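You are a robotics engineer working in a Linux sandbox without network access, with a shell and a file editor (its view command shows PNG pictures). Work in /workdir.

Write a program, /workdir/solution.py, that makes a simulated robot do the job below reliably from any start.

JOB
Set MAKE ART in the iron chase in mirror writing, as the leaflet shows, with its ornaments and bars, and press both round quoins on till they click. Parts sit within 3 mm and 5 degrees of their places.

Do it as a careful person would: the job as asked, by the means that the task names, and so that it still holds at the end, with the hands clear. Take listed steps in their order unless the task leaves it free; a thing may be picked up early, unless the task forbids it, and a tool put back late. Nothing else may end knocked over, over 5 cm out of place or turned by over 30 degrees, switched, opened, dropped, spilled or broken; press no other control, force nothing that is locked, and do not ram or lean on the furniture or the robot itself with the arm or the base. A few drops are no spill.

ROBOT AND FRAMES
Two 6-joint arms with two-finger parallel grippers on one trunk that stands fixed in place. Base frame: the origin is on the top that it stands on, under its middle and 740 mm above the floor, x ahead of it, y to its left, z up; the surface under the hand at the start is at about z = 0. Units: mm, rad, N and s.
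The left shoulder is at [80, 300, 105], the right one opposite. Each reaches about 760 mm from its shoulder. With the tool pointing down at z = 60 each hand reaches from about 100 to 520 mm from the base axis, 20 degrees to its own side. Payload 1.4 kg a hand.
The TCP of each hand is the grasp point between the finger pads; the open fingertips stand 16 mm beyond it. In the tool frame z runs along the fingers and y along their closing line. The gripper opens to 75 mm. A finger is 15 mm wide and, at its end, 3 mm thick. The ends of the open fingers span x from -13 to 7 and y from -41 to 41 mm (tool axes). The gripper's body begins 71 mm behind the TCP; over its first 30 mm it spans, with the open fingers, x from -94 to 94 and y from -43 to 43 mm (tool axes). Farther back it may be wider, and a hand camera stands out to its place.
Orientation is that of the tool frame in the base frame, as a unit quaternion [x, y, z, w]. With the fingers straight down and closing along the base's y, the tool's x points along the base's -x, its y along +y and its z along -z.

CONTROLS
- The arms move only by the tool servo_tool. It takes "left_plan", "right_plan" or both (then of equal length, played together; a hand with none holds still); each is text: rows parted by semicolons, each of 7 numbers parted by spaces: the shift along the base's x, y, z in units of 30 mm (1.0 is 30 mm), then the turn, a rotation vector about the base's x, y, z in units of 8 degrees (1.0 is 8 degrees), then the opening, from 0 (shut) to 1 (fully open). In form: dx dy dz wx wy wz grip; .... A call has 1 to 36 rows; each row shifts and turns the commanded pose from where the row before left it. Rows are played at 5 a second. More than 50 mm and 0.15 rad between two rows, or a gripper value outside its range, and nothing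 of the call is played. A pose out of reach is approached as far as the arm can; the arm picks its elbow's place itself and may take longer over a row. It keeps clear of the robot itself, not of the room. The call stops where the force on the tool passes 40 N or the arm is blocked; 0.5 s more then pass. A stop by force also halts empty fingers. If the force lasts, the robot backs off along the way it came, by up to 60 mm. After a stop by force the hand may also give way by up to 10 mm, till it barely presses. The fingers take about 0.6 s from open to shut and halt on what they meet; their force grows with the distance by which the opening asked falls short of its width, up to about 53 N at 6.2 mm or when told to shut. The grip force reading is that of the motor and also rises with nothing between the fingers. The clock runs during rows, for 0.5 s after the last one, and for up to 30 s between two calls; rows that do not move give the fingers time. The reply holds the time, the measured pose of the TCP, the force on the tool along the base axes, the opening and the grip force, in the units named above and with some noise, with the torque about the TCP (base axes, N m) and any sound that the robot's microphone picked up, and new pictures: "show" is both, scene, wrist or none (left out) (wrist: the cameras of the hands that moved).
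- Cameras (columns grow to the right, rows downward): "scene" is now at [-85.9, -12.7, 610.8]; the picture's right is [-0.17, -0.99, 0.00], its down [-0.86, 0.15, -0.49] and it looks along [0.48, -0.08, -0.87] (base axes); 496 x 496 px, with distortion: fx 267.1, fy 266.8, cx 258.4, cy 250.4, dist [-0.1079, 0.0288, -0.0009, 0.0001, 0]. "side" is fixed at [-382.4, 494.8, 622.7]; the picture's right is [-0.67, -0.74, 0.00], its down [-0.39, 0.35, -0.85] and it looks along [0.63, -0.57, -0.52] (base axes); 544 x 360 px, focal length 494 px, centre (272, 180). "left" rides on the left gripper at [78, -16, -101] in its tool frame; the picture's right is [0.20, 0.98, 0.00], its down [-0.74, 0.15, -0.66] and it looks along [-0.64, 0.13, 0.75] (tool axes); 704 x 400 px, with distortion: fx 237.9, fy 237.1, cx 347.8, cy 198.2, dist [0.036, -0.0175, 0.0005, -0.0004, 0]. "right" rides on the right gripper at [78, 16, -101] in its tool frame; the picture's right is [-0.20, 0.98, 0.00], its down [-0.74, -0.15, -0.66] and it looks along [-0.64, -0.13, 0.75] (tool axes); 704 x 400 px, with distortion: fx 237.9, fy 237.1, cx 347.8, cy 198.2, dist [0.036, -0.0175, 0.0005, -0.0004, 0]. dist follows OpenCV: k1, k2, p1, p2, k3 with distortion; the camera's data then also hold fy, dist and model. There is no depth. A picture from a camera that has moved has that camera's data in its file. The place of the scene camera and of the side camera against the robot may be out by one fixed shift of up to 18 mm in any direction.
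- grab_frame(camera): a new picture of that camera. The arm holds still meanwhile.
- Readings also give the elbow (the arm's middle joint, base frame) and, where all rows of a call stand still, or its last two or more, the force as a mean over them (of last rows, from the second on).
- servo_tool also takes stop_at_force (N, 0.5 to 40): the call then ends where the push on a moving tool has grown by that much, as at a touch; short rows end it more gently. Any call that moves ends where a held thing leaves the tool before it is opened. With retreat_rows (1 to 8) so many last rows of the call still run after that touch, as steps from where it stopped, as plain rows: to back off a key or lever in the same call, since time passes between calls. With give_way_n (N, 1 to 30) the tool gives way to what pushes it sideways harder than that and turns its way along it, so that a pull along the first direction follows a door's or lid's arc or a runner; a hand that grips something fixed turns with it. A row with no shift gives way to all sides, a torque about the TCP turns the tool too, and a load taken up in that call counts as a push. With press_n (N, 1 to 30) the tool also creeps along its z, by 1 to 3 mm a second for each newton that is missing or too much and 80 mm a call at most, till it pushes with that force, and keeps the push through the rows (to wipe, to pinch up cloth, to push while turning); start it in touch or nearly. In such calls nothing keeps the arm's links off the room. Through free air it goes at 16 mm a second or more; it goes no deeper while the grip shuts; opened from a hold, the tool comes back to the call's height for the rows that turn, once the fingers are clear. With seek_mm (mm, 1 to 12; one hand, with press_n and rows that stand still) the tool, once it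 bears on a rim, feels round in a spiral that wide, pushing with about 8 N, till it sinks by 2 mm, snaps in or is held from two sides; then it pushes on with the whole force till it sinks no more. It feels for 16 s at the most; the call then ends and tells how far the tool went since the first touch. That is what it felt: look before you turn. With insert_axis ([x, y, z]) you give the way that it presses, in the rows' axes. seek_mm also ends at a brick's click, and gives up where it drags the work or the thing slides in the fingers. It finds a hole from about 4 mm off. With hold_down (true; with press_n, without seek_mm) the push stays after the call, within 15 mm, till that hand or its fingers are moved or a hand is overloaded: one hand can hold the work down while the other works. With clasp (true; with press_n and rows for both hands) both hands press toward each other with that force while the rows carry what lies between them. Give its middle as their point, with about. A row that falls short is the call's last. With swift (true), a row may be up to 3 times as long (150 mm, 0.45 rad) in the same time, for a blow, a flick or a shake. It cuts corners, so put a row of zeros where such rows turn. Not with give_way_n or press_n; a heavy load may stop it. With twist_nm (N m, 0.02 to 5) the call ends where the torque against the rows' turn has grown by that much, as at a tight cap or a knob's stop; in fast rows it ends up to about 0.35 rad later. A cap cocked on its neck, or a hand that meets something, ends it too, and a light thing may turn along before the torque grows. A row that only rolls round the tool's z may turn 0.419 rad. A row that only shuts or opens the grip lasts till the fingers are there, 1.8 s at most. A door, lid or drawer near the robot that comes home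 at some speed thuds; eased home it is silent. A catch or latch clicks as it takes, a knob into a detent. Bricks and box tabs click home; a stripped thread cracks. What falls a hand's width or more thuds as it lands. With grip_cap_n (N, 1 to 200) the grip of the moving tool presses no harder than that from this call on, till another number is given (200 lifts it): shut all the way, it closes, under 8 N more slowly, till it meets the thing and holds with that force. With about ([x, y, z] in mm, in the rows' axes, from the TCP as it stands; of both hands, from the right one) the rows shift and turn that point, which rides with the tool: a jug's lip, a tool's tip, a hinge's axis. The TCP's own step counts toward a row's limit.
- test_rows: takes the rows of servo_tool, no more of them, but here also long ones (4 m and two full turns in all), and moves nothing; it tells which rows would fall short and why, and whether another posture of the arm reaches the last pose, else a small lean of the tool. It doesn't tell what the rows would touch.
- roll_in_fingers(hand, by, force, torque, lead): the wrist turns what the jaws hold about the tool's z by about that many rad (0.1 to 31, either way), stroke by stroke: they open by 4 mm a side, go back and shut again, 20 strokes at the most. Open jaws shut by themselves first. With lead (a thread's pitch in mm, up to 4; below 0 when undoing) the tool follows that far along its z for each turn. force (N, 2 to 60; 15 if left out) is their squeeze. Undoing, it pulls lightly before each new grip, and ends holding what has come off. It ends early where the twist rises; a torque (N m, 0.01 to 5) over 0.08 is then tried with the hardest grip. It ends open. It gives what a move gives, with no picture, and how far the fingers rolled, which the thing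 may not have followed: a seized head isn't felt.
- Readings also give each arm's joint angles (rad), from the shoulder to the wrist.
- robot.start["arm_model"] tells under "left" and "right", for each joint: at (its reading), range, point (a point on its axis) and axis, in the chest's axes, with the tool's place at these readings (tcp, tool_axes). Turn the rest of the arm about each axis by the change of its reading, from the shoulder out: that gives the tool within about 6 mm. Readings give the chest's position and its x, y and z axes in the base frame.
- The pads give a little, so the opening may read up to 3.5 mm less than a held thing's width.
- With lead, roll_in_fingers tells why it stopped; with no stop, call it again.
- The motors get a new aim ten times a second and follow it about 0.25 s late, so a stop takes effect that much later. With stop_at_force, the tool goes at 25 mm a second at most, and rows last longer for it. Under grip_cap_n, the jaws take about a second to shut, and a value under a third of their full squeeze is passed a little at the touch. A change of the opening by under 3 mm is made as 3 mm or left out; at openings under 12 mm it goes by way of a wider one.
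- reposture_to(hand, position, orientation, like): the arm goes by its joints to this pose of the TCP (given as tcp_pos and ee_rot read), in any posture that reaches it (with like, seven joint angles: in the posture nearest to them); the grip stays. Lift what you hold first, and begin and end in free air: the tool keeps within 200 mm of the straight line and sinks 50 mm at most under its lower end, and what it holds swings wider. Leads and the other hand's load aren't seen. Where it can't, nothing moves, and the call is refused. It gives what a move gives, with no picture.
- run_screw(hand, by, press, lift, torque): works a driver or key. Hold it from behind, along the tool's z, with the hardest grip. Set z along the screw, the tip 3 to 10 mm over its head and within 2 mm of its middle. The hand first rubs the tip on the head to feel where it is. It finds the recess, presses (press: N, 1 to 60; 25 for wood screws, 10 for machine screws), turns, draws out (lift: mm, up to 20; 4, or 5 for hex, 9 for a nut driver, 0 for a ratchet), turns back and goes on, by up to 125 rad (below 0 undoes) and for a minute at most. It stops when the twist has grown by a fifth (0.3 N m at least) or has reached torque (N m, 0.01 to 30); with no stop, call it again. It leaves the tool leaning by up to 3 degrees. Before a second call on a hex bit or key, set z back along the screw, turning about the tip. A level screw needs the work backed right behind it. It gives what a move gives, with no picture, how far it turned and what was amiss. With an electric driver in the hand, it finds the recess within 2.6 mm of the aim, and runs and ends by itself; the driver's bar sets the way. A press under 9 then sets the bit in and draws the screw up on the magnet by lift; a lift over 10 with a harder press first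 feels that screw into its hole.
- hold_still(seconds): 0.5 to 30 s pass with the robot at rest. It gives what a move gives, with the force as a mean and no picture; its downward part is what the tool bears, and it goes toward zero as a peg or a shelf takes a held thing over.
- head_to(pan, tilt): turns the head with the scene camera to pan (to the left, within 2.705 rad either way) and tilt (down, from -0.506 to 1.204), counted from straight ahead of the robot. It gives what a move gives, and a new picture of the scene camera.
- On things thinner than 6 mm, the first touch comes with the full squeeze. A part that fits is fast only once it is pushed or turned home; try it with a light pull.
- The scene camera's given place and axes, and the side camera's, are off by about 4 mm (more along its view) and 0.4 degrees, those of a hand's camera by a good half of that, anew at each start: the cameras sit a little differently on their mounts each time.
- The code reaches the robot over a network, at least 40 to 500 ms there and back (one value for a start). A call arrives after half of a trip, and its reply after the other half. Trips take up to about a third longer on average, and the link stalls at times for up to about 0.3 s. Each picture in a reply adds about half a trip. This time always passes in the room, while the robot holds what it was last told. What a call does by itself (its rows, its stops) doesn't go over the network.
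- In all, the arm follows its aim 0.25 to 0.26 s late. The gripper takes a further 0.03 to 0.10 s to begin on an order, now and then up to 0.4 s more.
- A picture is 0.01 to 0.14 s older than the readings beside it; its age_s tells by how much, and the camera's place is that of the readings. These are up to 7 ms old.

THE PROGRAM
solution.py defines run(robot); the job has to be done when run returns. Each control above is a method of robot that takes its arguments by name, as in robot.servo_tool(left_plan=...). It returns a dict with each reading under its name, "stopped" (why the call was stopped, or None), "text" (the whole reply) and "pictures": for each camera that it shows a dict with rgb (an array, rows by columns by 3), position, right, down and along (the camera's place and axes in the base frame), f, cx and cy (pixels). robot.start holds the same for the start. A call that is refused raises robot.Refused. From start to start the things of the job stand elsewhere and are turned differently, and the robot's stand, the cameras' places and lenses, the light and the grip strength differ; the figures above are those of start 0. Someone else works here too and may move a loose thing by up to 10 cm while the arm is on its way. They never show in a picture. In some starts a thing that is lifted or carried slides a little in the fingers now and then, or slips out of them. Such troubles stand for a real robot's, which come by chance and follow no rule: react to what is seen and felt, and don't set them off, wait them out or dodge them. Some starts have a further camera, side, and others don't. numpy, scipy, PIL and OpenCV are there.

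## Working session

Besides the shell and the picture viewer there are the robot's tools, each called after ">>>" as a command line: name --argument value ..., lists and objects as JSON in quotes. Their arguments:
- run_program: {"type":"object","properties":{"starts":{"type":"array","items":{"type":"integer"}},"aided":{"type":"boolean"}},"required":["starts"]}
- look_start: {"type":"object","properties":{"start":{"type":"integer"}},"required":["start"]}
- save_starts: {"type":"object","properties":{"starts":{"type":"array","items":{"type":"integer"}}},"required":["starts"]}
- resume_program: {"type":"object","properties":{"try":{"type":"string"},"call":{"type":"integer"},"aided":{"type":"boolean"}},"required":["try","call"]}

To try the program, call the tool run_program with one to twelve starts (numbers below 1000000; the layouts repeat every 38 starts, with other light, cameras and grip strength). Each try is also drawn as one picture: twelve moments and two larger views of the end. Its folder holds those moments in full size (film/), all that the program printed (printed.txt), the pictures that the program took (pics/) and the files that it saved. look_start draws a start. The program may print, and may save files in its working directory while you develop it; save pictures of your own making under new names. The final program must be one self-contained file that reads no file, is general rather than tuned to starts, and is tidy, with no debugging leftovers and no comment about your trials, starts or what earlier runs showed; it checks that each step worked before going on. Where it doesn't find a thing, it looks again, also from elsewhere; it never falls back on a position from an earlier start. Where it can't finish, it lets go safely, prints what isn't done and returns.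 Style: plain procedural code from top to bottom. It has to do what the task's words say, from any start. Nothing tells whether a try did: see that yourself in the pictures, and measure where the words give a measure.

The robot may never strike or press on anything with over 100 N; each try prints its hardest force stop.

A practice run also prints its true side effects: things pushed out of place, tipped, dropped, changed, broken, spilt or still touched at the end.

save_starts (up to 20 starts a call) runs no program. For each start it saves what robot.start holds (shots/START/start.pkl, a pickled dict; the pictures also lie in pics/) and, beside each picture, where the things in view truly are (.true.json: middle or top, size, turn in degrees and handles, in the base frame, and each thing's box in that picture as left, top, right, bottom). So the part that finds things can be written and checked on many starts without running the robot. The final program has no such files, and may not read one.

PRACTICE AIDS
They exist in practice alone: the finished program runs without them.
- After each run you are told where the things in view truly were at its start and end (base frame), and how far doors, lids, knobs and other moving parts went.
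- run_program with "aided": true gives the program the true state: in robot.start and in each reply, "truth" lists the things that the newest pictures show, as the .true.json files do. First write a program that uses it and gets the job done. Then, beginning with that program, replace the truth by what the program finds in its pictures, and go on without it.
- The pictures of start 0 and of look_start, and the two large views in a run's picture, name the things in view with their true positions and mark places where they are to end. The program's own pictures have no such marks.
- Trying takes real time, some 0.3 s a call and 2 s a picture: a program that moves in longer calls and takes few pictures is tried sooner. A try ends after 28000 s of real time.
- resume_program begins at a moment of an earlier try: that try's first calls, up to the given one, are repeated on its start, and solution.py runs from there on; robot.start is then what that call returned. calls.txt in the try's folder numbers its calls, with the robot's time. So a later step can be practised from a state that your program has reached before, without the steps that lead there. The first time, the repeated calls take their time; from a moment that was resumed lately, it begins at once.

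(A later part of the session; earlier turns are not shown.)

```bash
cd /workdir && cat src/10_head.py src/70_find.py
```

```text
"""Sets the printing form MAKE ART in the iron chase and locks it with the two quoins.

Units are mm, rad and N. Poses are 4 x 4 matrices. The frame of the chase and of each part has its
origin in the middle of its underside, x along the lines of type and y up the letters.
"""
import re
from itertools import product
from types import SimpleNamespace as Record

import cv2
import numpy as np
from scipy.ndimage import gaussian_filter1d, label, maximum_filter1d
from scipy.spatial.transform import Rotation

# ---------------------------------------------------------------- the form, as the leaflet shows it

OUTER, INNER, WALL_TOP, FLOOR = (102.5, 83.8), (88.5, 69.8), 13., 5.
PINS, PIN_TOP = ((-75.5, 14.2), (20.5, -56.8)), 15.
BLOCK_TOP, GLYPH_TOP, QUOIN_FOOT, BORE = 21., 23.2, 11.1, 4.
SIZE = {'M': (40, 42, BLOCK_TOP), 'A': (34, 42, BLOCK_TOP), 'K': (33, 42, BLOCK_TOP), 'E': (28, 42, BLOCK_TOP),
        'R': (32, 42, BLOCK_TOP), 'T': (30, 42, BLOCK_TOP), 'diamond': (20, 42, BLOCK_TOP),
        'tree': (20, 42, BLOCK_TOP), 'long bar': (136, 14, 14), 'side bar': (110, 14, 14), 'quoin': (26, 26, 19)}
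HALF_TURN_ALIKE = ('diamond', 'long bar', 'side bar')
LENGTHWISE = {'long bar': 0, 'side bar': 1}   # the chase's axis along which a bar lies
GLYPHS = {
    'M': [[(-18, 18.6), (-18, -18.4), (-11.1, -18.4), (-10.7, 6.7), (-3.4, -12.8), (3.4, -12.8), (10.7, 6.7),
           (11.1, -18.4), (18, -18.4), (18, 18.6), (7.3, 18.6), (0, -2.5), (-7.3, 18.6)]],
    'A': [[(-3.8, 18.5), (-14.9, -18.3), (-7.3, -18.3), (-5.1, -11), (5.1, -11), (7.3, -18.3), (14.9, -18.3),
           (3.8, 18.5)], [(0, 5.4), (3, -4.4), (-3, -4.4)]],
    'K': [[(14.3, 18.4), (7.3, 18.4), (7.2, .8), (-5.4, 18.4), (-13.6, 18.4), (-3.5, 3.7), (-14.2, -18.3),
           (-6, -18.3), (1.8, -2.9), (7.3, -4.2), (7.3, -18.3), (14.3, -18.3)]],
    'E': [[(11.9, 18.3), (-11.9, 18.3), (-11.9, 11.5), (4.9, 11.5), (4.9, 3.2), (-8.2, 3.2), (-8.2, -3.2),
           (4.9, -3.2), (4.9, -11.5), (-11.9, -11.5), (-11.9, -18.3), (11.9, -18.3)]],
    'R': [[(13.8, 18.5), (-1.7, 18.5), (-7.9, 16.9), (-12, 12.8), (-13.7, 7.6), (-12.1, 1.9), (-6.3, -3.3),
           (-14, -18.5), (-5.8, -18.5), (1.7, -3.7), (6.7, -3.8), (6.7, -18.5), (13.8, -18.5)],
          [(-6.2, 10), (-2.2, 12), (6.7, 11.9), (6.7, 2.8), (-3.3, 2.9), (-6.3, 5.8)]],
    'T': [[(-12.9, 18.4), (-12.9, 11.2), (-3.6, 11.2), (-3.6, -18.5), (3.6, -18.5), (3.6, 11.2), (12.9, 11.2),
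           (12.9, 18.4)]],
    'diamond': [[(0, 15), (-8, 0), (0, -15), (8, 0)]],
    'tree': [[(0, 18.8), (-5.6, 2), (-2.6, 1.4), (-7.8, -11.4), (-2, -11.7), (-1.9, -19), (1.9, -19), (2, -11.7),
              (7.8, -11.4), (2.6, 1.4), (5.6, 2)]]}
# Kind, x, y and turn of each place in the chase, in the leaflet's order.
PLACES = (('M', 68.5, 48.8, 0), ('A', 31.5, 48.8, 0), ('K', -2, 48.8, 0), ('E', -32.5, 48.8, 0),
          ('long bar', 20.5, 20.8, 0),
          ('diamond', 78.5, -7.2, 0), ('A', 51.5, -7.2, 0), ('R', 18.5, -7.2, 0), ('T', -12.5, -7.2, 0),
          ('tree', -37.5, -7.2, 0),
          ('long bar', 20.5, -35.2, 0), ('side bar', -54.5, 14.8, np.pi / 2),
          ('quoin', *PINS[0], 0), ('quoin', *PINS[1], 0))

# ---------------------------------------------------------------- the robot

HANDS = ('left', 'right')
BASE = {'left': np.array([60., 300., 105.]), 'right': np.array([60., -300., 105.])}
JOINT_AT = np.array([[0, 0, 0], [20, 0, 0], [20, 0, 264], [265, 0, 324], [265, 0, 250], [265, 0, 250]], float)
JOINT_AXIS = np.array([[0, 0, 1], [0, 1, 0], [0, 1, 0], [0, 1, 0], [1, 0, 0], [0, 0, 1]], float)
JOINT_LOW = np.array([-2.55, -1.50, -1.17, -3.05, -1.48, -2.05])
JOINT_HIGH = np.array([2.55, 2.0, 1.45, -0.04, 1.48, 2.05])
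# How far a joint's command has to lead it, backward and forward, and how much more for each mm of reach.
FRICTION = np.array([[-.0045, -.002, -.009, -.008, -.006, -.0065], [.0045, .006, .008, .005, .006, .0065]])
PER_REACH = np.array([[0, -3.6e-5, 0, 0, 0, 0], [0, 1.1e-5, 1.4e-5, 0, 0, 0]])
BACKLASH = np.array([.003, .0015, 0, 0, 0, 0])         # how far a link trails its motor
STIFFNESS = np.array([80, 80, 80, 10, 10, 10]) * 1e3   # N mm for each rad that a joint is held off its command
SHOULDER, WRIST = [1], [3, 4, 5]
TIP, WRIST_AT = np.array([0., 0., 18.]), np.array([-44, 0, -166.3])   # in the tool's frame
DOWN = np.diag([-1., 1., -1.])
# Outline of a finger as its camera sees it: tool x, distance from its gripping face, tool z.
FINGER = np.array([[-47.2, 2.1, -33], [-10.7, -.1, 8], [-1.8, .2, 16], [5.2, 1.4, 16], [6.3, 2.5, 16],
                   [6.5, 7.5, -12.5], [6.7, 21.4, -46]])
MOUNT = {'left': ((-.599, -.4884, 1.3038), (78, -16, -101)), 'right': ((-.5152, -.6325, 1.6896), (78, 16, -101))}


class GiveUp(Exception):
    """The job can't be carried on."""


class Setback(Exception):
    """A step didn't work; it can be tried anew after a fresh look."""


# ---------------------------------------------------------------- finding the chase, the leaflet and the parts

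GROUND = np.stack(np.meshgrid(np.arange(-200., 801, 10), np.arange(-850., 851, 10), 0., indexing='ij'), -1)[:, :, 0]
LEAFLET = frame(rot([np.radians(58), 0, 0]))   # the sheet's plane, from the middle of its lower edge
TOUCH = np.ones((3, 3), np.uint8)


def sort_colours(view):
    """Sorts a picture's pixels by their colour against the table's, the bluest of its large bright areas."""
    logs = np.log(cv2.GaussianBlur(view.rgb, (0, 0), .8) + 10)
    some = logs[::4, ::4][view.free[::4, ::4] > 0]
    some = some[some[:, 1] > np.percentile(some[:, 1], 90) - .6]
    order = np.argsort(some[:, 2] - some[:, 0])
    logs -= np.median(some[order[int(.82 * len(order)):int(.96 * len(order))]], 0)
    light, warm, red = logs[..., 0], logs[..., 0] - logs[..., 2], logs[..., 0] - logs[..., 1]
    colours = {'table': (abs(warm) < .11) & (abs(red) < .1) & (light > -.8),
               'iron': (abs(warm - .23) < .12) & (abs(red - .13) < .07) & (light > -.8) & (light < .1),
               'paper': (abs(warm - .25) < .17) & ((red > .11) | (view.rgb[..., 0] > 240)) & (light > .05),
               'block': (warm > .5) & (red > .35 * warm) & (red < .51 * warm),
               'long bar': (warm > .65) & (red > .52 * warm) & (red < .68 * warm),
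               'side bar': warm < -.35,
               'quoin': (warm > .8) & (red > .15 * warm) & (red < .34 * warm),
               'diamond': (warm > .7) & (red > .68 * warm),
               'tree': red < .3 * warm - .2,
               'relief': np.exp(light - np.maximum(0, red - .35)),
               'seen': np.ones_like(light)}
    view.colours = {name: (mask * view.free).astype(np.float32) for name, mask in colours.items()}


def colour_at(view, points, *names):
    """How much of these colours the view shows at points of the base frame, given as rows and columns."""
    if not hasattr(view, 'colours'):
        sort_colours(view)
    uv = pixels(view, apply(inv(view.pose), points))
    return [sample(view.colours[name], uv) for name in names]


def search_flat(score, low, high):
    """The x, y and turn within a range that score best. score takes a stack of poses."""
    random = np.random.default_rng(1)
    tries, spread = random.uniform(low, high, (12000, 3)), np.array([20, 20, .12])
    for _ in range(8):
        poses = np.tile(np.eye(4), (len(tries), 1, 1))
        poses[:, :3, :3], poses[:, :2, 3] = Rotation.from_euler('z', tries[:, 2:]).as_matrix(), tries[:, :2]
        scores = np.concatenate([score(some) for some in np.array_split(poses, len(poses) // 1000)])
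        best = tries[np.argsort(-scores)[:25]]
        tries, spread = np.vstack([best, np.repeat(best, 40, 0) + random.normal(size=(1000, 3)) * spread]), .65 * spread
    return best[0], scores.max()


def shown_share(views, poses, points, name):
    """For each pose, the share of its points that the views show in a colour."""
    placed = np.einsum('pij,nj->pni', poses[:, :3, :3], points) + poses[:, None, :3, 3]
    return np.mean([colour_at(view, placed, name)[0].mean(1) for view in views], 0)


def find_chase(job, views):
    """Finds the chase in the scene camera's pictures, up to a half turn. Tells whether it did."""
    rim = outline(corners(OUTER[0] - 7, OUTER[1] - 7, WALL_TOP), 20)[:, :3]
    around = outline(corners(OUTER[0] + 14, OUTER[1] + 14, 4), 22)[:, :3]
    middle = outline(corners(45, 35, FLOOR), 40)[:, :3]
    place, score = search_flat(
        lambda poses: shown_share(views, poses, rim, 'iron') + shown_share(views, poses, around, 'table')
        - shown_share(views, poses, np.vstack([rim, middle]), 'table'), (50, -500, 0), (600, 500, np.pi))
    trace('say', job, 'chase found', place, score)  #D
    place[2] = job.belief[CHASE][2] + wrap(place[2] - job.belief[CHASE][2], np.pi)
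    job.belief[CHASE], job.chase = place, flat(*place)
    job.doubt[CHASE], job.doubt[:, CHASE] = 0, 0
    job.doubt[CHASE, CHASE] = np.diag(FIRST_DOUBT[CHASE] ** 2)
    return score > .9 and any([see_chase(job, view) for view in views])


def pin_signs(view, chase):
    """How much more the view shows pins where this pose of the chase has them than where a half turn has."""
    signs = []
    for pose in (chase, chase @ flat(0, 0, np.pi)):
        for (x, y), along in zip(PINS, ((0, 1, 0), (1, 0, 0))):
            points = np.array([[(x, y, z) + step * np.array(along) for z in (6, 9, 12, 15, 17)]
                               for step in np.arange(-14, 15, 2)])
            shade, seen = colour_at(view, apply(pose, points), 'relief', 'seen')
            shade = np.log(shade + .05)
            bump = np.abs(shade[4:-4] - (shade[:-8] + shade[8:]) / 2).mean(1)
            signs.append(bump[1:-1].max() if seen.min() > .99 else np.nan)
    return np.nansum(np.subtract(signs[:2], signs[2:]))


def find_leaflet(job, views):
    """Finds the leaflet, and notes it, the wall behind it and the strip with the tins as things in the way."""
    def sheet(x, y, step):
        return apply(LEAFLET, outline(corners(x, y, 0), step)[:, :3] + (0, 156, 0))

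    edge, within, around = sheet(205, 151, 30), sheet(120, 70, 40), sheet(218, 164, 30)
    before = line((-200, -14, 0), (200, -14, 0), 25)[:, :3]
    place, score = search_flat(
        lambda poses: shown_share(views, poses, np.vstack([edge, within]), 'paper')
        - shown_share(views, poses, around, 'paper') - shown_share(views, poses, edge, 'table')
        + .4 * shown_share(views, poses, before, 'table'),
        (200, -600, -2.7), (800, 600, -.45))
    trace('say', job, 'leaflet found', place, score)  #D
    if score < .55:
        return False
    pose = flat(*place)
    job.furniture = [box(pose @ LEAFLET, (-218, -10, -200), (218, 320, 6)),
                     box(pose, (-2000, 205, 0), (2000, 900, 900))]
    job.tins = [box(pose, (-2000, 50, 0), (2000, 185, 58))]
    return True


def block_templates():
    """Each block's face at each turn, on a grid of 1.5 mm: kinds and turns, the face, and its bare wood."""
    grid = np.stack(np.meshgrid(*[np.arange(-19, 20) * 1.5] * 2, indexing='ij'), -1)
    names, faces, woods = [], [], []
    for kind, glyph in SOFT_GLYPHS.items():
        for yaw in np.arange(48) * np.pi / 24:
            local = grid @ rot([0, 0, yaw])[:2, :2]
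            names.append((kind, yaw))
            faces.append((np.abs(local) < np.array(SIZE[kind][:2]) / 2 - .3).all(-1).ravel())
            woods.append(1 - sample(glyph, (local + 30) * 5).ravel())
    return names, np.array(faces, np.float32), np.array(woods, np.float32)


TEMPLATES = block_templates()


def read_block(view, near):
    """The kind, pose and merit of the block that fits best about a point of its underside."""
    names, faces, woods = TEMPLATES
    grid = np.stack(np.meshgrid(*[np.arange(-33, 34) * 1.5] * 2, 22., indexing='ij'), -1)[:, :, 0] + near
    relief, table, seen, red, green = [
        np.lib.stride_tricks.sliding_window_view(image, (39, 39)).reshape(29 * 29, -1)
        for image in colour_at(view, grid, 'relief', 'table', 'seen', 'diamond', 'tree')]
    weights = faces / faces.sum(1, keepdims=True)
    pattern = woods - (weights * woods).sum(1, keepdims=True)
    pattern /= np.sqrt((weights * pattern ** 2).sum(1, keepdims=True))
    spread = np.sqrt(np.maximum(relief ** 2 @ weights.T - (relief @ weights.T) ** 2, .01))
    merit = relief @ (weights * pattern).T / spread - (table + 3 * (1 - seen)) @ weights.T
    for kind, colour in (('diamond', red), ('tree', green)):
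        wanted = np.array([name[0] == kind for name in names])
        shown = np.minimum(colour @ weights.T / .08, 1)
        merit -= .3 * np.abs(shown - wanted)
    at, which = np.unravel_index(merit.argmax(), merit.shape)
    x, y = near[:2] + 1.5 * (np.array(divmod(at, 29)) - 14)
    return names[which][0], flat(x, y, names[which][1], near[2]), merit.max()


def ground_under(view):
    """A grid of 3 mm on the table round a hand's camera, and how aslant the camera sees each of its points."""
    grid = np.stack(np.meshgrid(*[np.arange(-110, 111) * 3.] * 2, 0., indexing='ij'), -1)[:, :, 0]
    return grid + (*view.pose[:2, 3], 0), np.linalg.norm(grid, axis=2) / view.pose[2, 3]


def sightings(view):
    """The kind, rough pose and merit of each quoin, bar and upright block that a hand's camera shows well."""
    grid, slant = ground_under(view)
    steep = slant < 1.6
    wood = cv2.GaussianBlur(colour_at(view, grid + (0, 0, 16), 'block')[0], (0, 0), 4)
    peaks = (wood > .15) & (wood == cv2.dilate(wood, np.ones((9, 9)))) & steep & (cv2.blur(wood, (41, 41)) < .45)
    found = [read_block(view, near) for near in grid[peaks]]
    for kind in ('long bar', 'side bar', 'quoin'):
        mask = (colour_at(view, grid + (0, 0, .65 * SIZE[kind][2]), kind)[0] > .5).astype(np.uint8)
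        count, labels = cv2.connectedComponents(cv2.morphologyEx(mask, cv2.MORPH_CLOSE, TOUCH))
        for blob in (labels == k for k in range(1, count) if steep[labels == k].mean() > .5):
            points, flank = grid[blob], SIZE[kind][2] * slant[blob].mean()
            _, sizes, axes = np.linalg.svd(points[:, :2] - points[:, :2].mean(0), full_matrices=False)
            length, width = np.resize(sizes, 2) * np.sqrt(12 / len(points))
            if -17 < length - SIZE[kind][0] < max(17, 8 + flank) and 8 < width < max(36, 22 + flank):
                found.append((kind, flat(*points[:, :2].mean(0), np.arctan2(*axes[0, ::-1])), .8))
    return sorted((sighting for sighting in found if sighting[2] > .67), key=lambda sighting: -sighting[2])


def new_part(kind, pose):
    """seat is its pose in the chase once it lies there, and place the number of its place in the form."""
    return Record(kind=kind, pose=pose, seat=None, place=None, held=False, relayed=False, flipped=False,
                  done=False, merit=0., pushes=[])


def loose_parts(job, kind=None):
    return [part for part in job.parts if part.seat is None and not part.held and kind in (None, part.kind)]


def note_ground(job, view):
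    job.bare |= colour_at(view, GROUND, 'table')[0] > .9


def table_top(job):
    """Which points of the ground lie on the table."""
    bare = cv2.morphologyEx(job.bare.astype(np.uint8), cv2.MORPH_OPEN, np.ones((5, 5), np.uint8))
    return cv2.fillConvexPoly(np.zeros_like(bare), cv2.convexHull(cv2.findNonZero(bare)), 1) > 0


def likeliest_lie(job, view, kind, near):
    """The block or quoin, whichever way up, that best explains a patch of colour about a point; or None.
    That can only be told from well above."""
    slant, best, found = (.95, 0., None) if kind == 'quoin' else (1.2, 1.08, None)
    if np.linalg.norm(view.pose[:2, 3] - near[:2]) > slant * view.pose[2, 3]:
        return None
    middle, level = np.array([0, 0, SIZE[kind][2] / 2]), level_at(job, view.arm, near)
    colour, third = ('quoin', (0, 0, 0)) if kind == 'quoin' else ('block', (0, np.pi / 2, 0))
    rims = part_balls(kind, np.eye(4))[::2, :3] - middle
    for turn in ((np.pi, 0, 0), (np.pi / 2, 0, 0), third):
        lie = grounded(kind, rot(turn), (0, 0, level))
        inner, outer = [apply(lie, middle + rims * (1 + by / np.array(SIZE[kind]))) for by in (-5, 7)]
        place, score = search_flat(
            lambda poses: shown_share([view], poses, inner, colour) - .6 * shown_share([view], poses, outer, colour),
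            (*near[:2] - 22, 0), (*near[:2] + 22, 2 * np.pi))
        for yaw in np.arange(12 if kind == 'quoin' and abs(lie[2, 2]) < .7 else 1) * np.pi / 6:
            part = new_part(kind, flat(*place) @ flat(0, 0, yaw) @ lie)
            share = see_loose(job, view, part, 3.)
            trace('say', job, 'lie', kind, turn, score, share)  #D
            if share and share + score / 2 > best:
                best, found = share + score / 2, part
    return found


def note_toppled(job, view, kind):
    """Adds a block that a hand's camera shows on its side or upside down: a small patch of wood in full view."""
    grid, slant = ground_under(view)
    grid = grid + (0, 0, 12)
    known = [part_box(part.kind, pose_of(job, part)) for part in job.parts if not part.held] + job.furniture
    unknown = (distances(grid, known) > 4) & ~hidden(view.pose[:3, 3], grid.reshape(-1, 3), known).reshape(slant.shape)
    wood, seen = colour_at(view, grid, 'block', 'seen')
    patch = cv2.GaussianBlur(wood * unknown, (0, 0), 4)
    peaks = (patch > .25) & (patch == cv2.dilate(patch, np.ones((13, 13)))) & (slant < 1.3)
    for near in grid[peaks & (cv2.blur(patch, (41, 41)) < .23) & (cv2.blur(seen, (19, 19)) > .93)][:4]:
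        part = likeliest_lie(job, view, kind, near)
        if part is not None and distances(middle_of(kind, part.pose), known) > 5:
            return job.parts.append(part)


def note_parts(job, view, without=None):
    """Adds the loose parts that a hand's camera shows to those that are known. Those of a kind that has been lost
    may lie any way up."""
    note_ground(job, view)
    for kind, pose, merit in sightings(view):
        known = job.parts
        twins = [part for part in known
                 if not part.held and np.linalg.norm(middle_of(part.kind, pose_of(job, part))[:2] - pose[:2, 3]) < 22]
        # A glyph that is read from above outweighs the guess that a block has toppled there.
        rivals = [part for part in twins if not (toppled(part) and {kind, part.kind} <= set(GLYPHS))]
        settled = any(part is without or part.seat is not None or toppled(part)
                      or part.merit >= merit and part.kind != kind for part in rivals)
        unlikely = in_chase(job, pose[:3, 3]) and kind not in job.lost_kinds
        if settled or unlikely or hidden(view.pose[:3, 3], pose[None, :3, 3], job.furniture)[0]:
            continue
        job.parts = [other for other in known if not any(other is twin for twin in twins)]
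        if kind == 'quoin' and kind in job.lost_kinds:
            seen = likeliest_lie(job, view, kind, pose[:3, 3])
        else:
            guesses = [new_part(kind, pose @ flat(0, 0, turn)) for turn in ((0, np.pi) if kind in GLYPHS else (0,))]
            seen = next((guess for guess in guesses if see_loose(job, view, guess, 4.)), None)
        if seen is None:
            job.parts = known
            continue
        part = next((rival for rival in rivals if rival.kind == kind), seen)
        turn = min(turns_of(kind), key=lambda turn: abs(yaw_of(inv(part.pose) @ seen.pose @ turn)))
        part.pose, part.merit = seen.pose @ turn, max(merit, part.merit)
        job.parts.append(part)
    for kind in job.lost_kinds.intersection(lacking(job), GLYPHS):
        note_toppled(job, view, kind)


def scene_views(job, pans):
    return [scene_view(job, job.robot.head_to(pan=float(pan), tilt=1.1)) for pan in pans]


def survey(job, found):
    """Takes pictures with the scene camera, in more and more directions, till found(job, views) holds."""
    pan = job.robot.start['head pan, tilt'][0]
    for pans in ((pan,), (pan + .35, pan - .35), (.7, 0, -.7)):
        views = scene_views(job, pans)
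        if found(job, views):
            return views
    raise GiveUp('the scene camera does not show the chase or the leaflet')


def find_chase_again(job):
    for arm in job.arms.values():
        park(job, arm)
    survey(job, find_chase)
    job.chase_lost = False


def calibrate(job, hand):
    """Looks at the chase from several sides, which shows the offsets of the arm's joints. Gives the good views."""
    sights = []
    for x, y, height, turn in ((0, 0, 150, 0), (0, 0, 90, 1.1), (0, 0, 90, -1.1), (-60, 0, 70, 0), (0, 60, 120, .5),
                               (0, -60, 70, -.5), (40, 0, 130, 0), (-40, 40, 160, -.8), (-40, -40, 160, .8)):
        view = look_at(job, use(job, hand), job.chase[:3, 3] + (x, y, 0), height=height, turn=turn)
        if view is not None and see_chase(job, view):
            sights.append((view, job.chase))
        elif view is not None:
            find_chase_again(job)
        if len(sights) == 5:
            break
    return sights


def lacking(job):
    """The kinds of which fewer parts are known than the form needs."""
    kinds = [place[0] for place in PLACES]
    return [kind for kind in SIZE if sum(part.kind == kind for part in job.parts) < kinds.count(kind)]


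def search_table(job, turn):
    """Looks for the parts that are lacking: first where the scene camera shows colour, then where it shows nothing.
    turn is the side from which the hands look."""
    for arm in job.arms.values():
        park(job, arm)
    job.bare[:] = False
    interest = np.ones(job.bare.shape, np.float32)
    for view in scene_views(job, (.7, -.7, 0)):
        note_ground(job, view)
        coloured = sum(colour_at(view, GROUND + (0, 0, 12), 'block', 'long bar', 'side bar', 'quoin'))
        behind = hidden(view.pose[:3, 3], GROUND.reshape(-1, 3), job.furniture).reshape(coloured.shape)
        interest = np.maximum(interest, 300 * coloured * ~behind * (cv2.blur(coloured, (11, 11)) < .4))
    nearness = {hand: np.linalg.norm(GROUND[..., :2] - BASE[hand][:2], axis=2) for hand in HANDS}
    interest *= table_top(job) & (np.minimum(*nearness.values()) < 680) & (GROUND[..., 0] > -50)
    for _ in range(40):
        interest[job.bare & (interest <= 1) | (distances(GROUND + (0, 0, 8), obstacles(job)) < 16)] = 0
        dense = cv2.GaussianBlur(interest, (0, 0), 3.5)
        if not lacking(job) or dense.max() < .12:
            return
        cell = np.unravel_index(np.argmax(dense * (1 + 3 * (nearness[job.hand] < 420))), dense.shape)
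        point = GROUND[cell]
        for hand in sorted(HANDS, key=lambda hand: nearness[hand][cell] - 60 * (hand == job.hand)):
            if look_pose(job, job.arms[hand], point, turn=turn) is not None:
                view = look_at(job, use(job, hand), point, turn=turn)
                if view is not None:
                    note_parts(job, view)
                    break
        interest[np.linalg.norm(GROUND - point, axis=2) < 50] = 0
```

```bash
cd /workdir && cat src/80_plan.py src/85_work.py
```

```text
# ---------------------------------------------------------------- choosing grips

HOVER = 34.   # how far over a grip or a place the hand stops to look
TIP_HEIGHT = {'long bar': 3.5, 'side bar': 3.5, 'quoin': 8.}   # of the fingertips over a part's underside; blocks: 7
SHUT = finger_points(0)
LEANS = (0, 8, 16, 24, 32, 40, -10, -20, -30, -38)   # the hand's tilt, in degrees
QUARTER_TURNS = ((48, -38), (40, -38), (48, -30), (-38, 48), (-38, 40), (-30, 48))


def grips_for(kind, leans=LEANS, sides=(0,)):
    """Ways to hold a part with the hand tilted by those degrees. pose is the tool's pose in the part's frame."""
    grips, count = [], 16 if kind == 'quoin' else 4 if kind in GLYPHS else 2
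    for yaw, lean, side in product(np.arange(count) * 2 * np.pi / count, np.radians(leans), np.radians(sides)):
        length, width = SIZE[kind][:2] if abs(np.cos(yaw)) > .5 else SIZE[kind][1::-1]
        places = (0, -22, 22, -34, 34, -46, 46) if length > 50 else (0,)
        if kind in GLYPHS and abs(lean) > .5:
            places = (0, np.sign(lean) * (8 - length / 2), np.sign(lean) * (4 - length / 2))
        for along in places:
            pose = flat(0, 0, yaw) @ tool((along, 0, 0), 0, lean, side) @ shift(1.5, 0, -8)
            pose = raised(pose, TIP_HEIGHT.get(kind, 7.) - apply(pose, SHUT)[:, 2].min())
            pose = raised(pose, max(0, 2.5 - apply(pose, finger_points(width + 14))[:, 2].min()) if side else 0)
            cost = (lean / .3) ** 2 * (1 if lean > 0 else 2) + (3.5 * along / length) ** 2 + (side / .1) ** 2
            grips.append(Record(pose=pose, width=width, cost=cost))
    return grips


def toppled_grips(kind, lie, leans):
    """Ways to hold a part that lies so, with the hand tilted by a first angle where it takes the part and by a
    second where it lays it down. laid is the part's pose then; only grips that turn it toward upright count."""
    grips, count = [], 16 if kind == 'quoin' and lie[2, 2] < -.7 else 4
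    for yaw, (first, second) in product(np.arange(count) * 2 * np.pi / count, np.radians(leans)):
        laid = lie if first == second else grounded(kind, rot([0, first - second, 0]) @ rot([0, 0, -yaw]) @ lie[:3, :3])
        pose = inv(lie) @ tool(middle_of(kind, lie), yaw, first) @ shift(1.5, 0, -8)
        for T in (lie, laid):
            pose = inv(T) @ raised(T @ pose, max(0, 3.5 - apply(T @ pose, SHUT)[:, 2].min()))
        cost = (first / .5) ** 2 if first == second else 5 * (np.pi / 2 - abs(first - second)) + (first < 0)
        if first == second or laid[2, 2] > lie[2, 2] + .5:
            grips.append(Record(pose=pose, width=SIZE[kind][np.abs(pose[:3, 1]).argmax()], laid=laid,
                                cost=cost + middle_of(kind, laid)[2] / 10))
    return grips


def turns_of(kind):
    """The turns about the upright that leave a part as it was."""
    count = 16 if kind == 'quoin' else 2 if kind in HALF_TURN_ALIKE else 1
    return [flat(0, 0, 2 * np.pi * k / count) for k in range(count)]


def strain(job, arm, poses):
    """A cost for working at each pose: nothing with room in all joints and all round and far from earlier
    trouble, and infinite out of reach."""
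    poses, offsets = np.array(poses), job.belief[arm.slots]
    joints, hovering = ik(arm.hand, poses), raised(poses, HOVER)
    room = np.minimum(joint_room(joints - offsets), joint_room(ik(arm.hand, hovering) - offsets))
    hovering[:, :2, 3] += 16 * np.c_[np.cos(joints[:, 0]), np.sin(joints[:, 0])]
    leeway, foot = np.minimum(room, joint_room(ik(arm.hand, hovering) - offsets)), foot_room(arm.hand, poses)
    wrist = wrist_room(job, arm.hand, poses)
    cost = sum(weight * np.maximum(0, 1 - share) ** 2
               for weight, share in ((3, leeway / .3), (10, foot / 18), (10, wrist / 40)))
    for q in arm.troubles:
        apart = ((joints - q) ** 2).sum(1)
        cost += 6 * np.exp(-apart / .06) + 6 * np.exp(-apart / .0002)
    return np.where((room > .05) & (foot > -20) & (wrist > 8), cost, np.inf)


def can_work_at(job, arm, goal, force=3., stir=6.):
    """Whether the hand has a route to a pose, and the robot lets it stir there and bear down with a force."""
    q = ik(arm.hand, goal)
    around = [ik(arm.hand, shift(*(stir * np.array(way))) @ goal)
              for way in ((1, 0, -.8), (0, 1, -.8), (-1, 0, -.8), (0, -1, -.8))]
    pressing = q + lead_for(arm.hand, q, (0, 0, 0), (0, 0, -force))
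    if find_route(job, arm, raised(goal, HOVER), [q, *around, pressing]) is None:
        trace('say', job, 'CANNOT work at', arm.hand, goal[:3, 3], q)  #D
        arm.troubles.append(q)
        return False
    return True


def room_on_way_down(pose, balls, boxes):
    return clearance([raised(pose, up) for up in (0, 6, 14, HOVER)], balls, boxes)


def opening_for(job, arm, part, grip, pose):
    """The widest useful opening with which the hand gets down to a part at that pose, or None."""
    goal = pose @ grip.pose
    boxes = obstacles(job, arm, goal[:3, 3], part)
    for extra, need in ((20, 6), (14, 4), (9, 2), (6, 1)):
        balls = hand_balls(arm.hand, grip.width + extra)
        if lowest(goal, balls[balls[:, 3] > 0]) > 6 and room_on_way_down(goal, balls, boxes) > need:
            return grip.width + extra
    return None


def drop_for(job, arm, part, in_hand, width, seat):
    """Where to set a part down, short of its seat, so that it and the fingers have room. Gives seat and room."""
    goal = job.chase @ seat @ inv(in_hand)
    boxes, hand = obstacles(job, arm, goal[:3, 3], part), hand_balls(arm.hand, width + 3)
    if part.kind == 'quoin':
        return seat, room_on_way_down(goal, hand, boxes)
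    balls = np.vstack([hand, part_balls(part.kind, in_hand)])
    boxes = [b for b in boxes if clearance([goal], balls, [b]) < 25]
    gaps = [(9.5, 11, 12.5) if axis == LENGTHWISE.get(part.kind) else (4, 5.5, 7, 8.5, 10, 12, 15) for axis in (0, 1)]
    offsets = np.array([(-x, -y, 0) for x in gaps[0] for y in gaps[1]])
    points = apply(goal, balls[:, :3]) + (offsets @ job.chase[:3, :3].T)[:, None]
    rooms = np.minimum(*[(distances(points + (0, 0, up), boxes) - balls[:, 3]).min(1) for up in (0, 9)])
    best = np.argmax(np.minimum(rooms, 4.5) + offsets.sum(1) / 10)
    return shift(*offsets[best]) @ seat, rooms[best]


def ways_to_pick(job, part, grips):
    """Those of the grips with which the arms can take a part from where it lies, cheapest first."""
    ways, pose = [], pose_of(job, part)
    for arm in job.arms.values():
        for number, cost in enumerate(strain(job, arm, [pose @ grip.pose for grip in grips])):
            grip = grips[number]
            opening = opening_for(job, arm, part, grip, pose) if cost < np.inf else None
            if opening:
                ways.append(Record(arm=arm, grip=grip, number=number, opening=opening, seat=None, spot=None,
                                   cost=cost + grip.cost + (20 - opening + grip.width) ** 2 / 60
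                                   + .3 * (arm.hand != job.hand)))
    return sorted(ways, key=lambda way: way.cost)


def ways_to_set(job, part, seat):
    """The grips with which the arms can set a part in its seat, cheapest first."""
    ways, grips, rooms = [], grips_for(part.kind), {}
    for arm in job.arms.values():
        for turn in turns_of(part.kind):
            for number, cost in enumerate(strain(job, arm, [job.chase @ seat @ turn @ grip.pose for grip in grips])):
                grip = grips[number]
                key = arm.hand, np.rint(100 * turn @ grip.pose).astype(int).tobytes()
                if cost < np.inf and key not in rooms:
                    rooms[key] = drop_for(job, arm, part, inv(grip.pose), grip.width, seat @ turn)[1]
                if cost < np.inf and rooms[key] > 1:
                    ways.append(Record(arm=arm, grip=grip, number=number, seat=seat @ turn,
                                       cost=cost + max(0, 3 - rooms[key])))
    return sorted(ways, key=lambda way: way.cost + way.grip.cost)


def free_spots(job, part, lie):
    """Poses on the table with room round them for a part that lies so."""
    clear = cv2.erode(table_top(job).astype(np.uint8), np.ones((15, 15), np.uint8)) > 0
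    points = GROUND[::3, ::3][(clear & job.bare)[::3, ::3]]
    points = points[(points[:, 0] > 100) & (points[:, 0] < 500) & (np.abs(points[:, 1]) < 480)]
    spots = np.array([flat(x, y, yaw) for x, y, _ in points for yaw in np.arange(12) * np.pi / 6]).reshape(-1, 4, 4)
    along = np.array([(k * (SIZE[part.kind][0] - 14) / 4, 0, 5, 1) for k in range(-2, 3)])
    points = np.einsum('pij,nj->pni', spots, along)[..., :3]
    return spots[distances(points, obstacles(job, without=part) + job.tins).min(1) > 48] @ lie


def roomy(job, arm, part, goal, width):
    """Whether the hand has ample room to lay a part down at a pose of the tool, and to open there."""
    balls = np.vstack([hand_balls(arm.hand, width + extra) for extra in (0, 20)])
    boxes = obstacles(job, arm, goal[:3, 3], part)
    return lowest(goal, balls[balls[:, 3] > 0]) > 6 and room_on_way_down(goal, balls, boxes) > 8


def plan_relay(job, part, picks, sets, lie=np.eye(4)):
    """The cheapest way to lay a part on the table so that a second grip takes it further, or None."""
    spots = free_spots(job, part, lie)
    if not (len(spots) and picks and sets):
        return None
    picks, sets = picks[:16], sets[:16]
    first = np.array([way.cost + strain(job, way.arm, spots @ way.grip.pose) for way in picks])
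    second = np.array([way.cost + way.grip.cost + strain(job, way.arm, spots @ way.grip.pose) for way in sets])
    carried = sum(np.linalg.norm(spots[:, :2, 3] - T[:2, 3], axis=1) for T in (pose_of(job, part), job.chase))
    costs = first.min(0) + second.min(0) + carried / 500
    for k in np.argsort(costs)[:min(200, np.isfinite(costs).sum())]:
        ways = picks[first[:, k].argmin()], sets[second[:, k].argmin()]
        if all(roomy(job, way.arm, part, spots[k] @ way.grip.pose, way.grip.width) for way in ways):
            return Record(**dict(vars(ways[0]), spot=spots[k], cost=costs[k] + 2.5))
    return None


def plan_righting(job, part):
    """The cheapest way to give a toppled part a quarter turn toward upright, or else to lay it where it can get one."""
    grips = toppled_grips(part.kind, lie_of(part), QUARTER_TURNS)
    plans = [plan_relay(job, part, [way], [way], way.grip.laid) for way in ways_to_pick(job, part, grips)[:4]]
    plans = list(filter(None, plans))
    if not plans or min(plan.cost for plan in plans) > 12 and not part.relayed:
        picks = ways_to_pick(job, part, toppled_grips(part.kind, lie_of(part), np.c_[LEANS, LEANS]))
        turning = [Record(arm=arm, grip=grip, cost=3.) for grip in grips for arm in job.arms.values()]
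        plans.append(plan_relay(job, part, picks, turning, lie_of(part)))
    return min(filter(None, plans), key=lambda plan: plan.cost, default=None)


def plan_for(job, part, seat):
    """The cheapest way to get a part to its seat, with one grip or by way of the table, or None.
    Grips that tilt far or sideways serve only to fetch a part that no other grip reaches."""
    if toppled(part):
        return plan_righting(job, part)
    picks, sets = ways_to_pick(job, part, grips_for(part.kind)), ways_to_set(job, part, seat)
    unlike = sets[::len(turns_of(part.kind))]
    if not picks:
        picks = ways_to_pick(job, part, grips_for(part.kind, (0, 16, 32, 40, 48), (0, -9, 9, -17, 17)))
        return plan_relay(job, part, picks, unlike)
    taking = {(way.arm.hand, way.number): way for way in picks}
    plans = [Record(**dict(vars(pick), seat=way.seat, cost=pick.cost + way.cost))
             for way in sets for pick in [taking.get((way.arm.hand, way.number))] if pick]
    if not plans or min(plan.cost for plan in plans) > 3.5 and not part.relayed:
        plans.append(plan_relay(job, part, picks, unlike))
    return min(filter(None, plans), key=lambda plan: plan.cost, default=None)


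def pushing_poses(part, axis):
    """Costs and poses of the shut fingers against a part, for a push along the chase's x (0) or y (1)."""
    way, size = np.eye(3)[axis], np.array(SIZE[part.kind], float)
    own = int(abs(part.seat[axis, 1]) > .7)
    inward = np.sign(part.seat[axis, own]) * np.eye(3)[own]
    top, broad, options = FLOOR + size[2], size[1 - own], []
    for yaw, cost in ((90, 0), (-90, 0), (180, .5), (120, 1), (-120, 1), (150, 1.5), (-150, 1.5), (65, 2), (-65, 2)):
        for lean in (0, .15, .3, .45, -.2):
            for side in (0, .15, -.15, .3, -.3):
                pose = tool((0, 0, 0), axis * np.pi / 2 + np.radians(yaw), lean, side)
                pose = raised(pose, top - 11 - apply(pose, SHUT)[:, 2].min())
                points = apply(pose, SHUT)
                front = (points @ way)[points[:, 2] < top + .5].max()
                tip = points[points[:, 2] < top - 8]
                if front - (tip @ way).max() > 3.5:
                    continue
                touch = tip.mean(0) * (1 - way) * (1, 1, 0) + front * way
                for along in (0, 17, -17, 27, -27) if broad > 50 else (0, 3, -3, 6, -6):
                    face = apply(part.seat, np.eye(3)[1 - own] * along - inward * size[own] / 2) * (1, 1, 0)
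                    options.append((cost + (lean / .25) ** 2 + (side / .15) ** 2 + 5 * abs(along) / broad,
                                    shift(*(face - touch)) @ pose))
    return options


def plan_push(job, part, axis, gap):
    """An arm, a pose of its fingers against a part, and how far behind that they can come down; or None."""
    way, options, ranked = np.eye(3)[axis], pushing_poses(part, axis), []
    for arm in job.arms.values():
        costs = sum(strain(job, arm, [job.chase @ shift(*(way * by)) @ pose for _, pose in options])
                    for by in (-5, gap + 6))
        around = hand_balls(arm.hand, 0), obstacles(job, arm, pose_of(job, part)[:3, 3], part)
        ranked += [(cost + more / 2 + 1.5 * (arm.hand != job.hand), arm, pose, around)
                   for (cost, pose), more in zip(options, costs) if more < np.inf]
    for back, need in ((5, 2.5), (3.5, 1.2), (2.5, .3)):
        for _, arm, pose, around in sorted(ranked, key=lambda option: option[0]):
            if clearance([job.chase @ shift(*(way * gap)) @ pose], *around) > .4 * need and \
                    room_on_way_down(job.chase @ shift(*(way * -back)) @ pose, *around) > need:
                return arm, pose, back
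    return None


# ---------------------------------------------------------------- picking, placing and pushing

def seat_of(number):
    return flat(*PLACES[number][1:], FLOOR)


def go_over(job, arm, goal, height=HOVER):
    rise(job, arm)
    if not travel(job, arm, raised(goal, height)):
        arm.troubles.append(ik(arm.hand, goal))
        raise Setback('the %s hand did not get through' % arm.hand)


def let_go(job, arm, opening):
    """Opens the fingers, which also ends a push, and lifts the hand off."""
    part, arm.load = arm.load, None
    part.held = False
    set_opening(job, arm, opening)
    rise(job, arm, 38)


def pick(job, part, plan):
    """Grips a part, lifts it and measures how it sits between the fingers."""
    arm, grip = use(job, plan.arm.hand), plan.grip
    arm.troubles.append(ik(arm.hand, part.pose @ grip.pose))
    rise(job, arm)
    set_opening(job, arm, plan.opening)
    go_over(job, arm, part.pose @ grip.pose)
    for within in (4., 2., 2.):
        before = part.pose
        view = look(job, arm)
        if not see_loose(job, view, part, within):
            lose(job, part, before)
        if part.pose[:3, 2] @ before[:3, 2] < 0:
            raise Setback('the %s lies the other way round' % part.kind)
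        if part.kind == 'quoin':
            part.pose = part.pose @ flat(0, 0, yaw_of(inv(part.pose) @ before))
        goal = part.pose @ grip.pose
        if miss(job, arm, goal)[0] < 8:
            break
        settle(job, arm, raised(goal, HOVER), 3., 5.)
    if part.kind in GLYPHS and not toppled(part) and not in_chase(job, part.pose[:3, 3]):
        arm.levels.append(part.pose[:3, 3])
    note_parts(job, view, part)
    if not any(other is part for other in job.parts):
        raise Setback('the %s was misread' % part.kind)
    if room_on_way_down(goal, balls_of(arm), obstacles(job, arm, goal[:3, 3], part)) < -1:
        raise Setback('something lies beside the %s' % part.kind)
    if settle(job, arm, above(arm, goal, 20), 1.5, 4.) or miss(job, arm, goal)[0] < 4:
        settle(job, arm, goal, 1.5)
    if np.abs(miss(job, arm, goal)).max() > 5:
        job.lost_at = part.pose[:3, 3]
        raise Setback('the fingers met something beside the %s' % part.kind)
    off = twist_between(goal, tool_pose(job, arm)) * (1, 0, 1, 0, 1, 0)
    part.in_hand, part.width = inv(nudged(grip.pose, off)), grip.width
    set_opening(job, arm, 0)
    if abs(arm.opening + 1.5 - grip.width) > 3.5:
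        set_opening(job, arm, plan.opening)
        lose(job, part, part.pose, 'the fingers did not close on the %s')
    arm.load, part.held, arm.troubles = part, True, arm.troubles[:-1]
    rise(job, arm)
    see_held(job, look(job, arm), part)


def lay_down(job, arm, spot):
    """Lays what the hand holds on the table."""
    part, spot = arm.load, raised(spot, level_at(job, arm, spot[:3, 3]))
    go_over(job, arm, spot @ inv(part.in_hand))
    view = look(job, arm)
    see_held(job, view, part)
    note_parts(job, view)
    goal = spot @ inv(part.in_hand)
    if clearance([goal], balls_of(arm), obstacles(job, arm)) < 1:
        arm.troubles.append(ik(arm.hand, goal))
        raise Setback('something lies where the %s was to go' % part.kind)
    settle(job, arm, above(arm, goal, 12), 3., 4.)
    creep(job, arm, raised(goal, -5))
    before, part.relayed = part.pose, True
    part.pose = at_rest(part.kind, tool_pose(job, arm) @ part.in_hand)
    let_go(job, arm, part.width + 16)
    if abs(part.pose[2, 2] - before[2, 2]) > .5:
        lose(job, part, part.pose, 'the %s was turned over and has to be read anew')


def put_aside(job, arm):
    """Lays what the hand holds on the nearest free spot of the table."""
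    part, spots = arm.load, free_spots(job, arm.load, lie_of(arm.load))
    if len(spots):
        goals = spots @ inv(part.in_hand)
        costs = strain(job, arm, goals) + np.linalg.norm(goals[:, :3, 3] - tool_pose(job, arm)[:3, 3], axis=1) / 200
        for k in np.argsort(costs)[:min(200, np.isfinite(costs).sum())]:
            if roomy(job, arm, part, goals[k], part.width):
                return lay_down(job, arm, spots[k])
    raise GiveUp('there is no room to lay the %s down' % part.kind)


def aim_at(job, arm, seat):
    """Looks at the chase and at what the hand holds. Gives the tool's pose with the part at that seat."""
    view = look(job, arm)
    keep_chase(job, view)
    see_held(job, view, arm.load)
    return job.chase @ seat @ inv(arm.load.in_hand)


def held_off(job, arm, seat):
    """Looks how far the held part is from a seat, along the chase's axes."""
    aim_at(job, arm, seat)
    off = (inv(job.chase) @ tool_pose(job, arm) @ arm.load.in_hand - seat)[:3, 3]
    trace('say', job, 'held off', arm.load.kind, off)  #D
    return off


def set_in(job, arm, seat):
    """Lowers a block or bar into the chase short of its seat, and slides it there as far as the fingers allow.
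    A bar is not slid lengthwise, as its far end may be high enough to ride onto the wall."""
    part = arm.load
    drop, _ = drop_for(job, arm, part, part.in_hand, part.width, seat)
    go_over(job, arm, job.chase @ drop @ inv(part.in_hand))
    for _ in range(3):
        settle(job, arm, above(arm, aim_at(job, arm, drop), 25), 3., 4.)
        goal = aim_at(job, arm, drop)
        down = settle(job, arm, above(arm, goal, 25), 1., 5.) and settle(job, arm, above(arm, goal, 1), 2., 2.)
        if down and (part.kind in GLYPHS or held_off(job, arm, drop)[2] < 6):   # a bar can swivel onto a pin
            break
        rise(job, arm)
    else:
        arm.troubles.append(ik(arm.hand, goal))
        raise Setback('the %s does not go down into the chase' % part.kind)
    short = (seat - drop)[:3, 3] * (np.arange(3) != LENGTHWISE.get(part.kind))
    balls, boxes = hand_balls(arm.hand, part.width + 3), obstacles(job, arm, goal[:3, 3])
    for way in np.array([(1, 1, 0), (1, 0, 0), (0, 1, 0), (0, 0, 0)]) * (short > 0):
        end = job.chase @ shift(*(way * (short + 2))) @ drop @ inv(part.in_hand)
        if clearance([end], balls, boxes) > .8:
            break
    for over, height in ((4, 1), (2, -3)) if way.any() else ((0, -3),):
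        glide(job, arm, job.chase @ shift(*(way * (short + over) + (0, 0, height))) @ drop @ inv(part.in_hand), 4)
    trace('say', job, 'released', way, (inv(job.chase) @ tool_pose(job, arm) @ part.in_hand)[2] - (0, 0, 0, FLOOR))  #D
    part.seat = shift(*(way * short)) @ drop
    let_go(job, arm, part.width + 4)


def measure(job, part):
    """Measures a part in the chase. One that doesn't lie flat there is looked for anew."""
    arm, good_views = job.arms[job.hand], 0
    set_opening(job, arm, 75)
    for attempt, within in enumerate((2.5, 4., 6., 6.)):
        point = pose_of(job, part)[:3, 3]
        view = look_at(job, arm, point, height=70, turn=attempt - 2) if attempt or arm.parked else look(job, arm)
        if view is not None and see_chase(job, view):
            good_views += 1
            if see_seated(job, view, part, within):
                return
        chase_may_have_moved(job, 3.)
    if good_views:
        job.fallen = part.kind
        lose(job, part, pose_of(job, part))
    job.chase_lost = True
    raise Setback('lost sight of the chase')


def unseat(job, part):
    """Counts a part in the chase as loose again, so that it is picked up anew."""
    part.pose, part.seat, part.place, part.pushes = pose_of(job, part), None, None, []
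    raise Setback('the %s is not in its place' % part.kind)


def push(job, part, axis, gap):
    """Pushes a part with the shut fingers along the chase's x (0) or y (1) till it bears.
    Tells whether there was room to try."""
    plan, way = plan_push(job, part, axis, gap), np.eye(3)[axis]
    if plan is None:
        return False
    arm, pose, back = plan
    behind = shift(*(way * -back)) @ pose
    rise(job, use(job, arm.hand))
    arm.asked = 0.
    arm.troubles.append(ik(arm.hand, job.chase @ behind))
    go_over(job, arm, job.chase @ behind, 26)
    keep_chase(job, look(job, arm))
    if settle(job, arm, above(arm, job.chase @ behind, 17), 1.2, 4.) and settle(job, arm, job.chase @ behind, 2.):
        glide(job, arm, job.chase @ shift(*(way * (gap + 2))) @ pose, 4)
        bear(job, arm, TIP, 2.5 * job.chase[:3, axis])
        glide(job, arm, job.chase @ shift(*(way * (gap - 1 - back))) @ pose)
        part.seat, part.pushes = shift(*(way * gap)) @ part.seat, part.pushes + [axis]
        arm.troubles.pop()
    rise(job, arm, 38)
    chase_may_have_moved(job, 1.)
    return True


def offset_of(part):
    """How far a part is short of its place along the chase's x and y, and how far it is turned."""
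    seat = seat_of(part.place)
    skew = wrap(yaw_of(inv(seat) @ part.seat), 2 * np.pi / len(turns_of(part.kind)))
    return seat[:2, 3] - part.seat[:2, 3], 0. if part.kind == 'quoin' else skew


def tighten(job, part):
    """Pushes a part till it lies against its neighbours. A bar is pushed at least once each way, first lengthwise.
    What little play can't be pushed out is left to the pushes on the parts that follow."""
    for attempt in range(8):
        measure(job, part)
        gaps, skew = offset_of(part)
        trace('say', job, 'gaps', part.kind, gaps, np.degrees(skew))  #D
        play = gaps + abs(skew) * np.abs(part.seat[1::-1, :2]) @ SIZE[part.kind][:2] / 4
        urge = play + 3 * (abs(skew) > .06)
        if part.kind in LENGTHWISE:
            urge += [(axis not in part.pushes) * (30 if axis == LENGTHWISE[part.kind] else 3) for axis in (0, 1)]
        axes = [axis for axis in np.argsort(-urge) if urge[axis] > min(1.1 + .3 * attempt, 2.2) and attempt < 7]
        if not any(push(job, part, axis, max(0., gaps[axis])) for axis in axes):
            break
    if play.max() > 6 or gaps.min() < -3 or abs(skew) > .15:
        unseat(job, part)
    part.seat, part.done = seat_of(part.place) if play.max() < 2.2 else part.seat, True
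```

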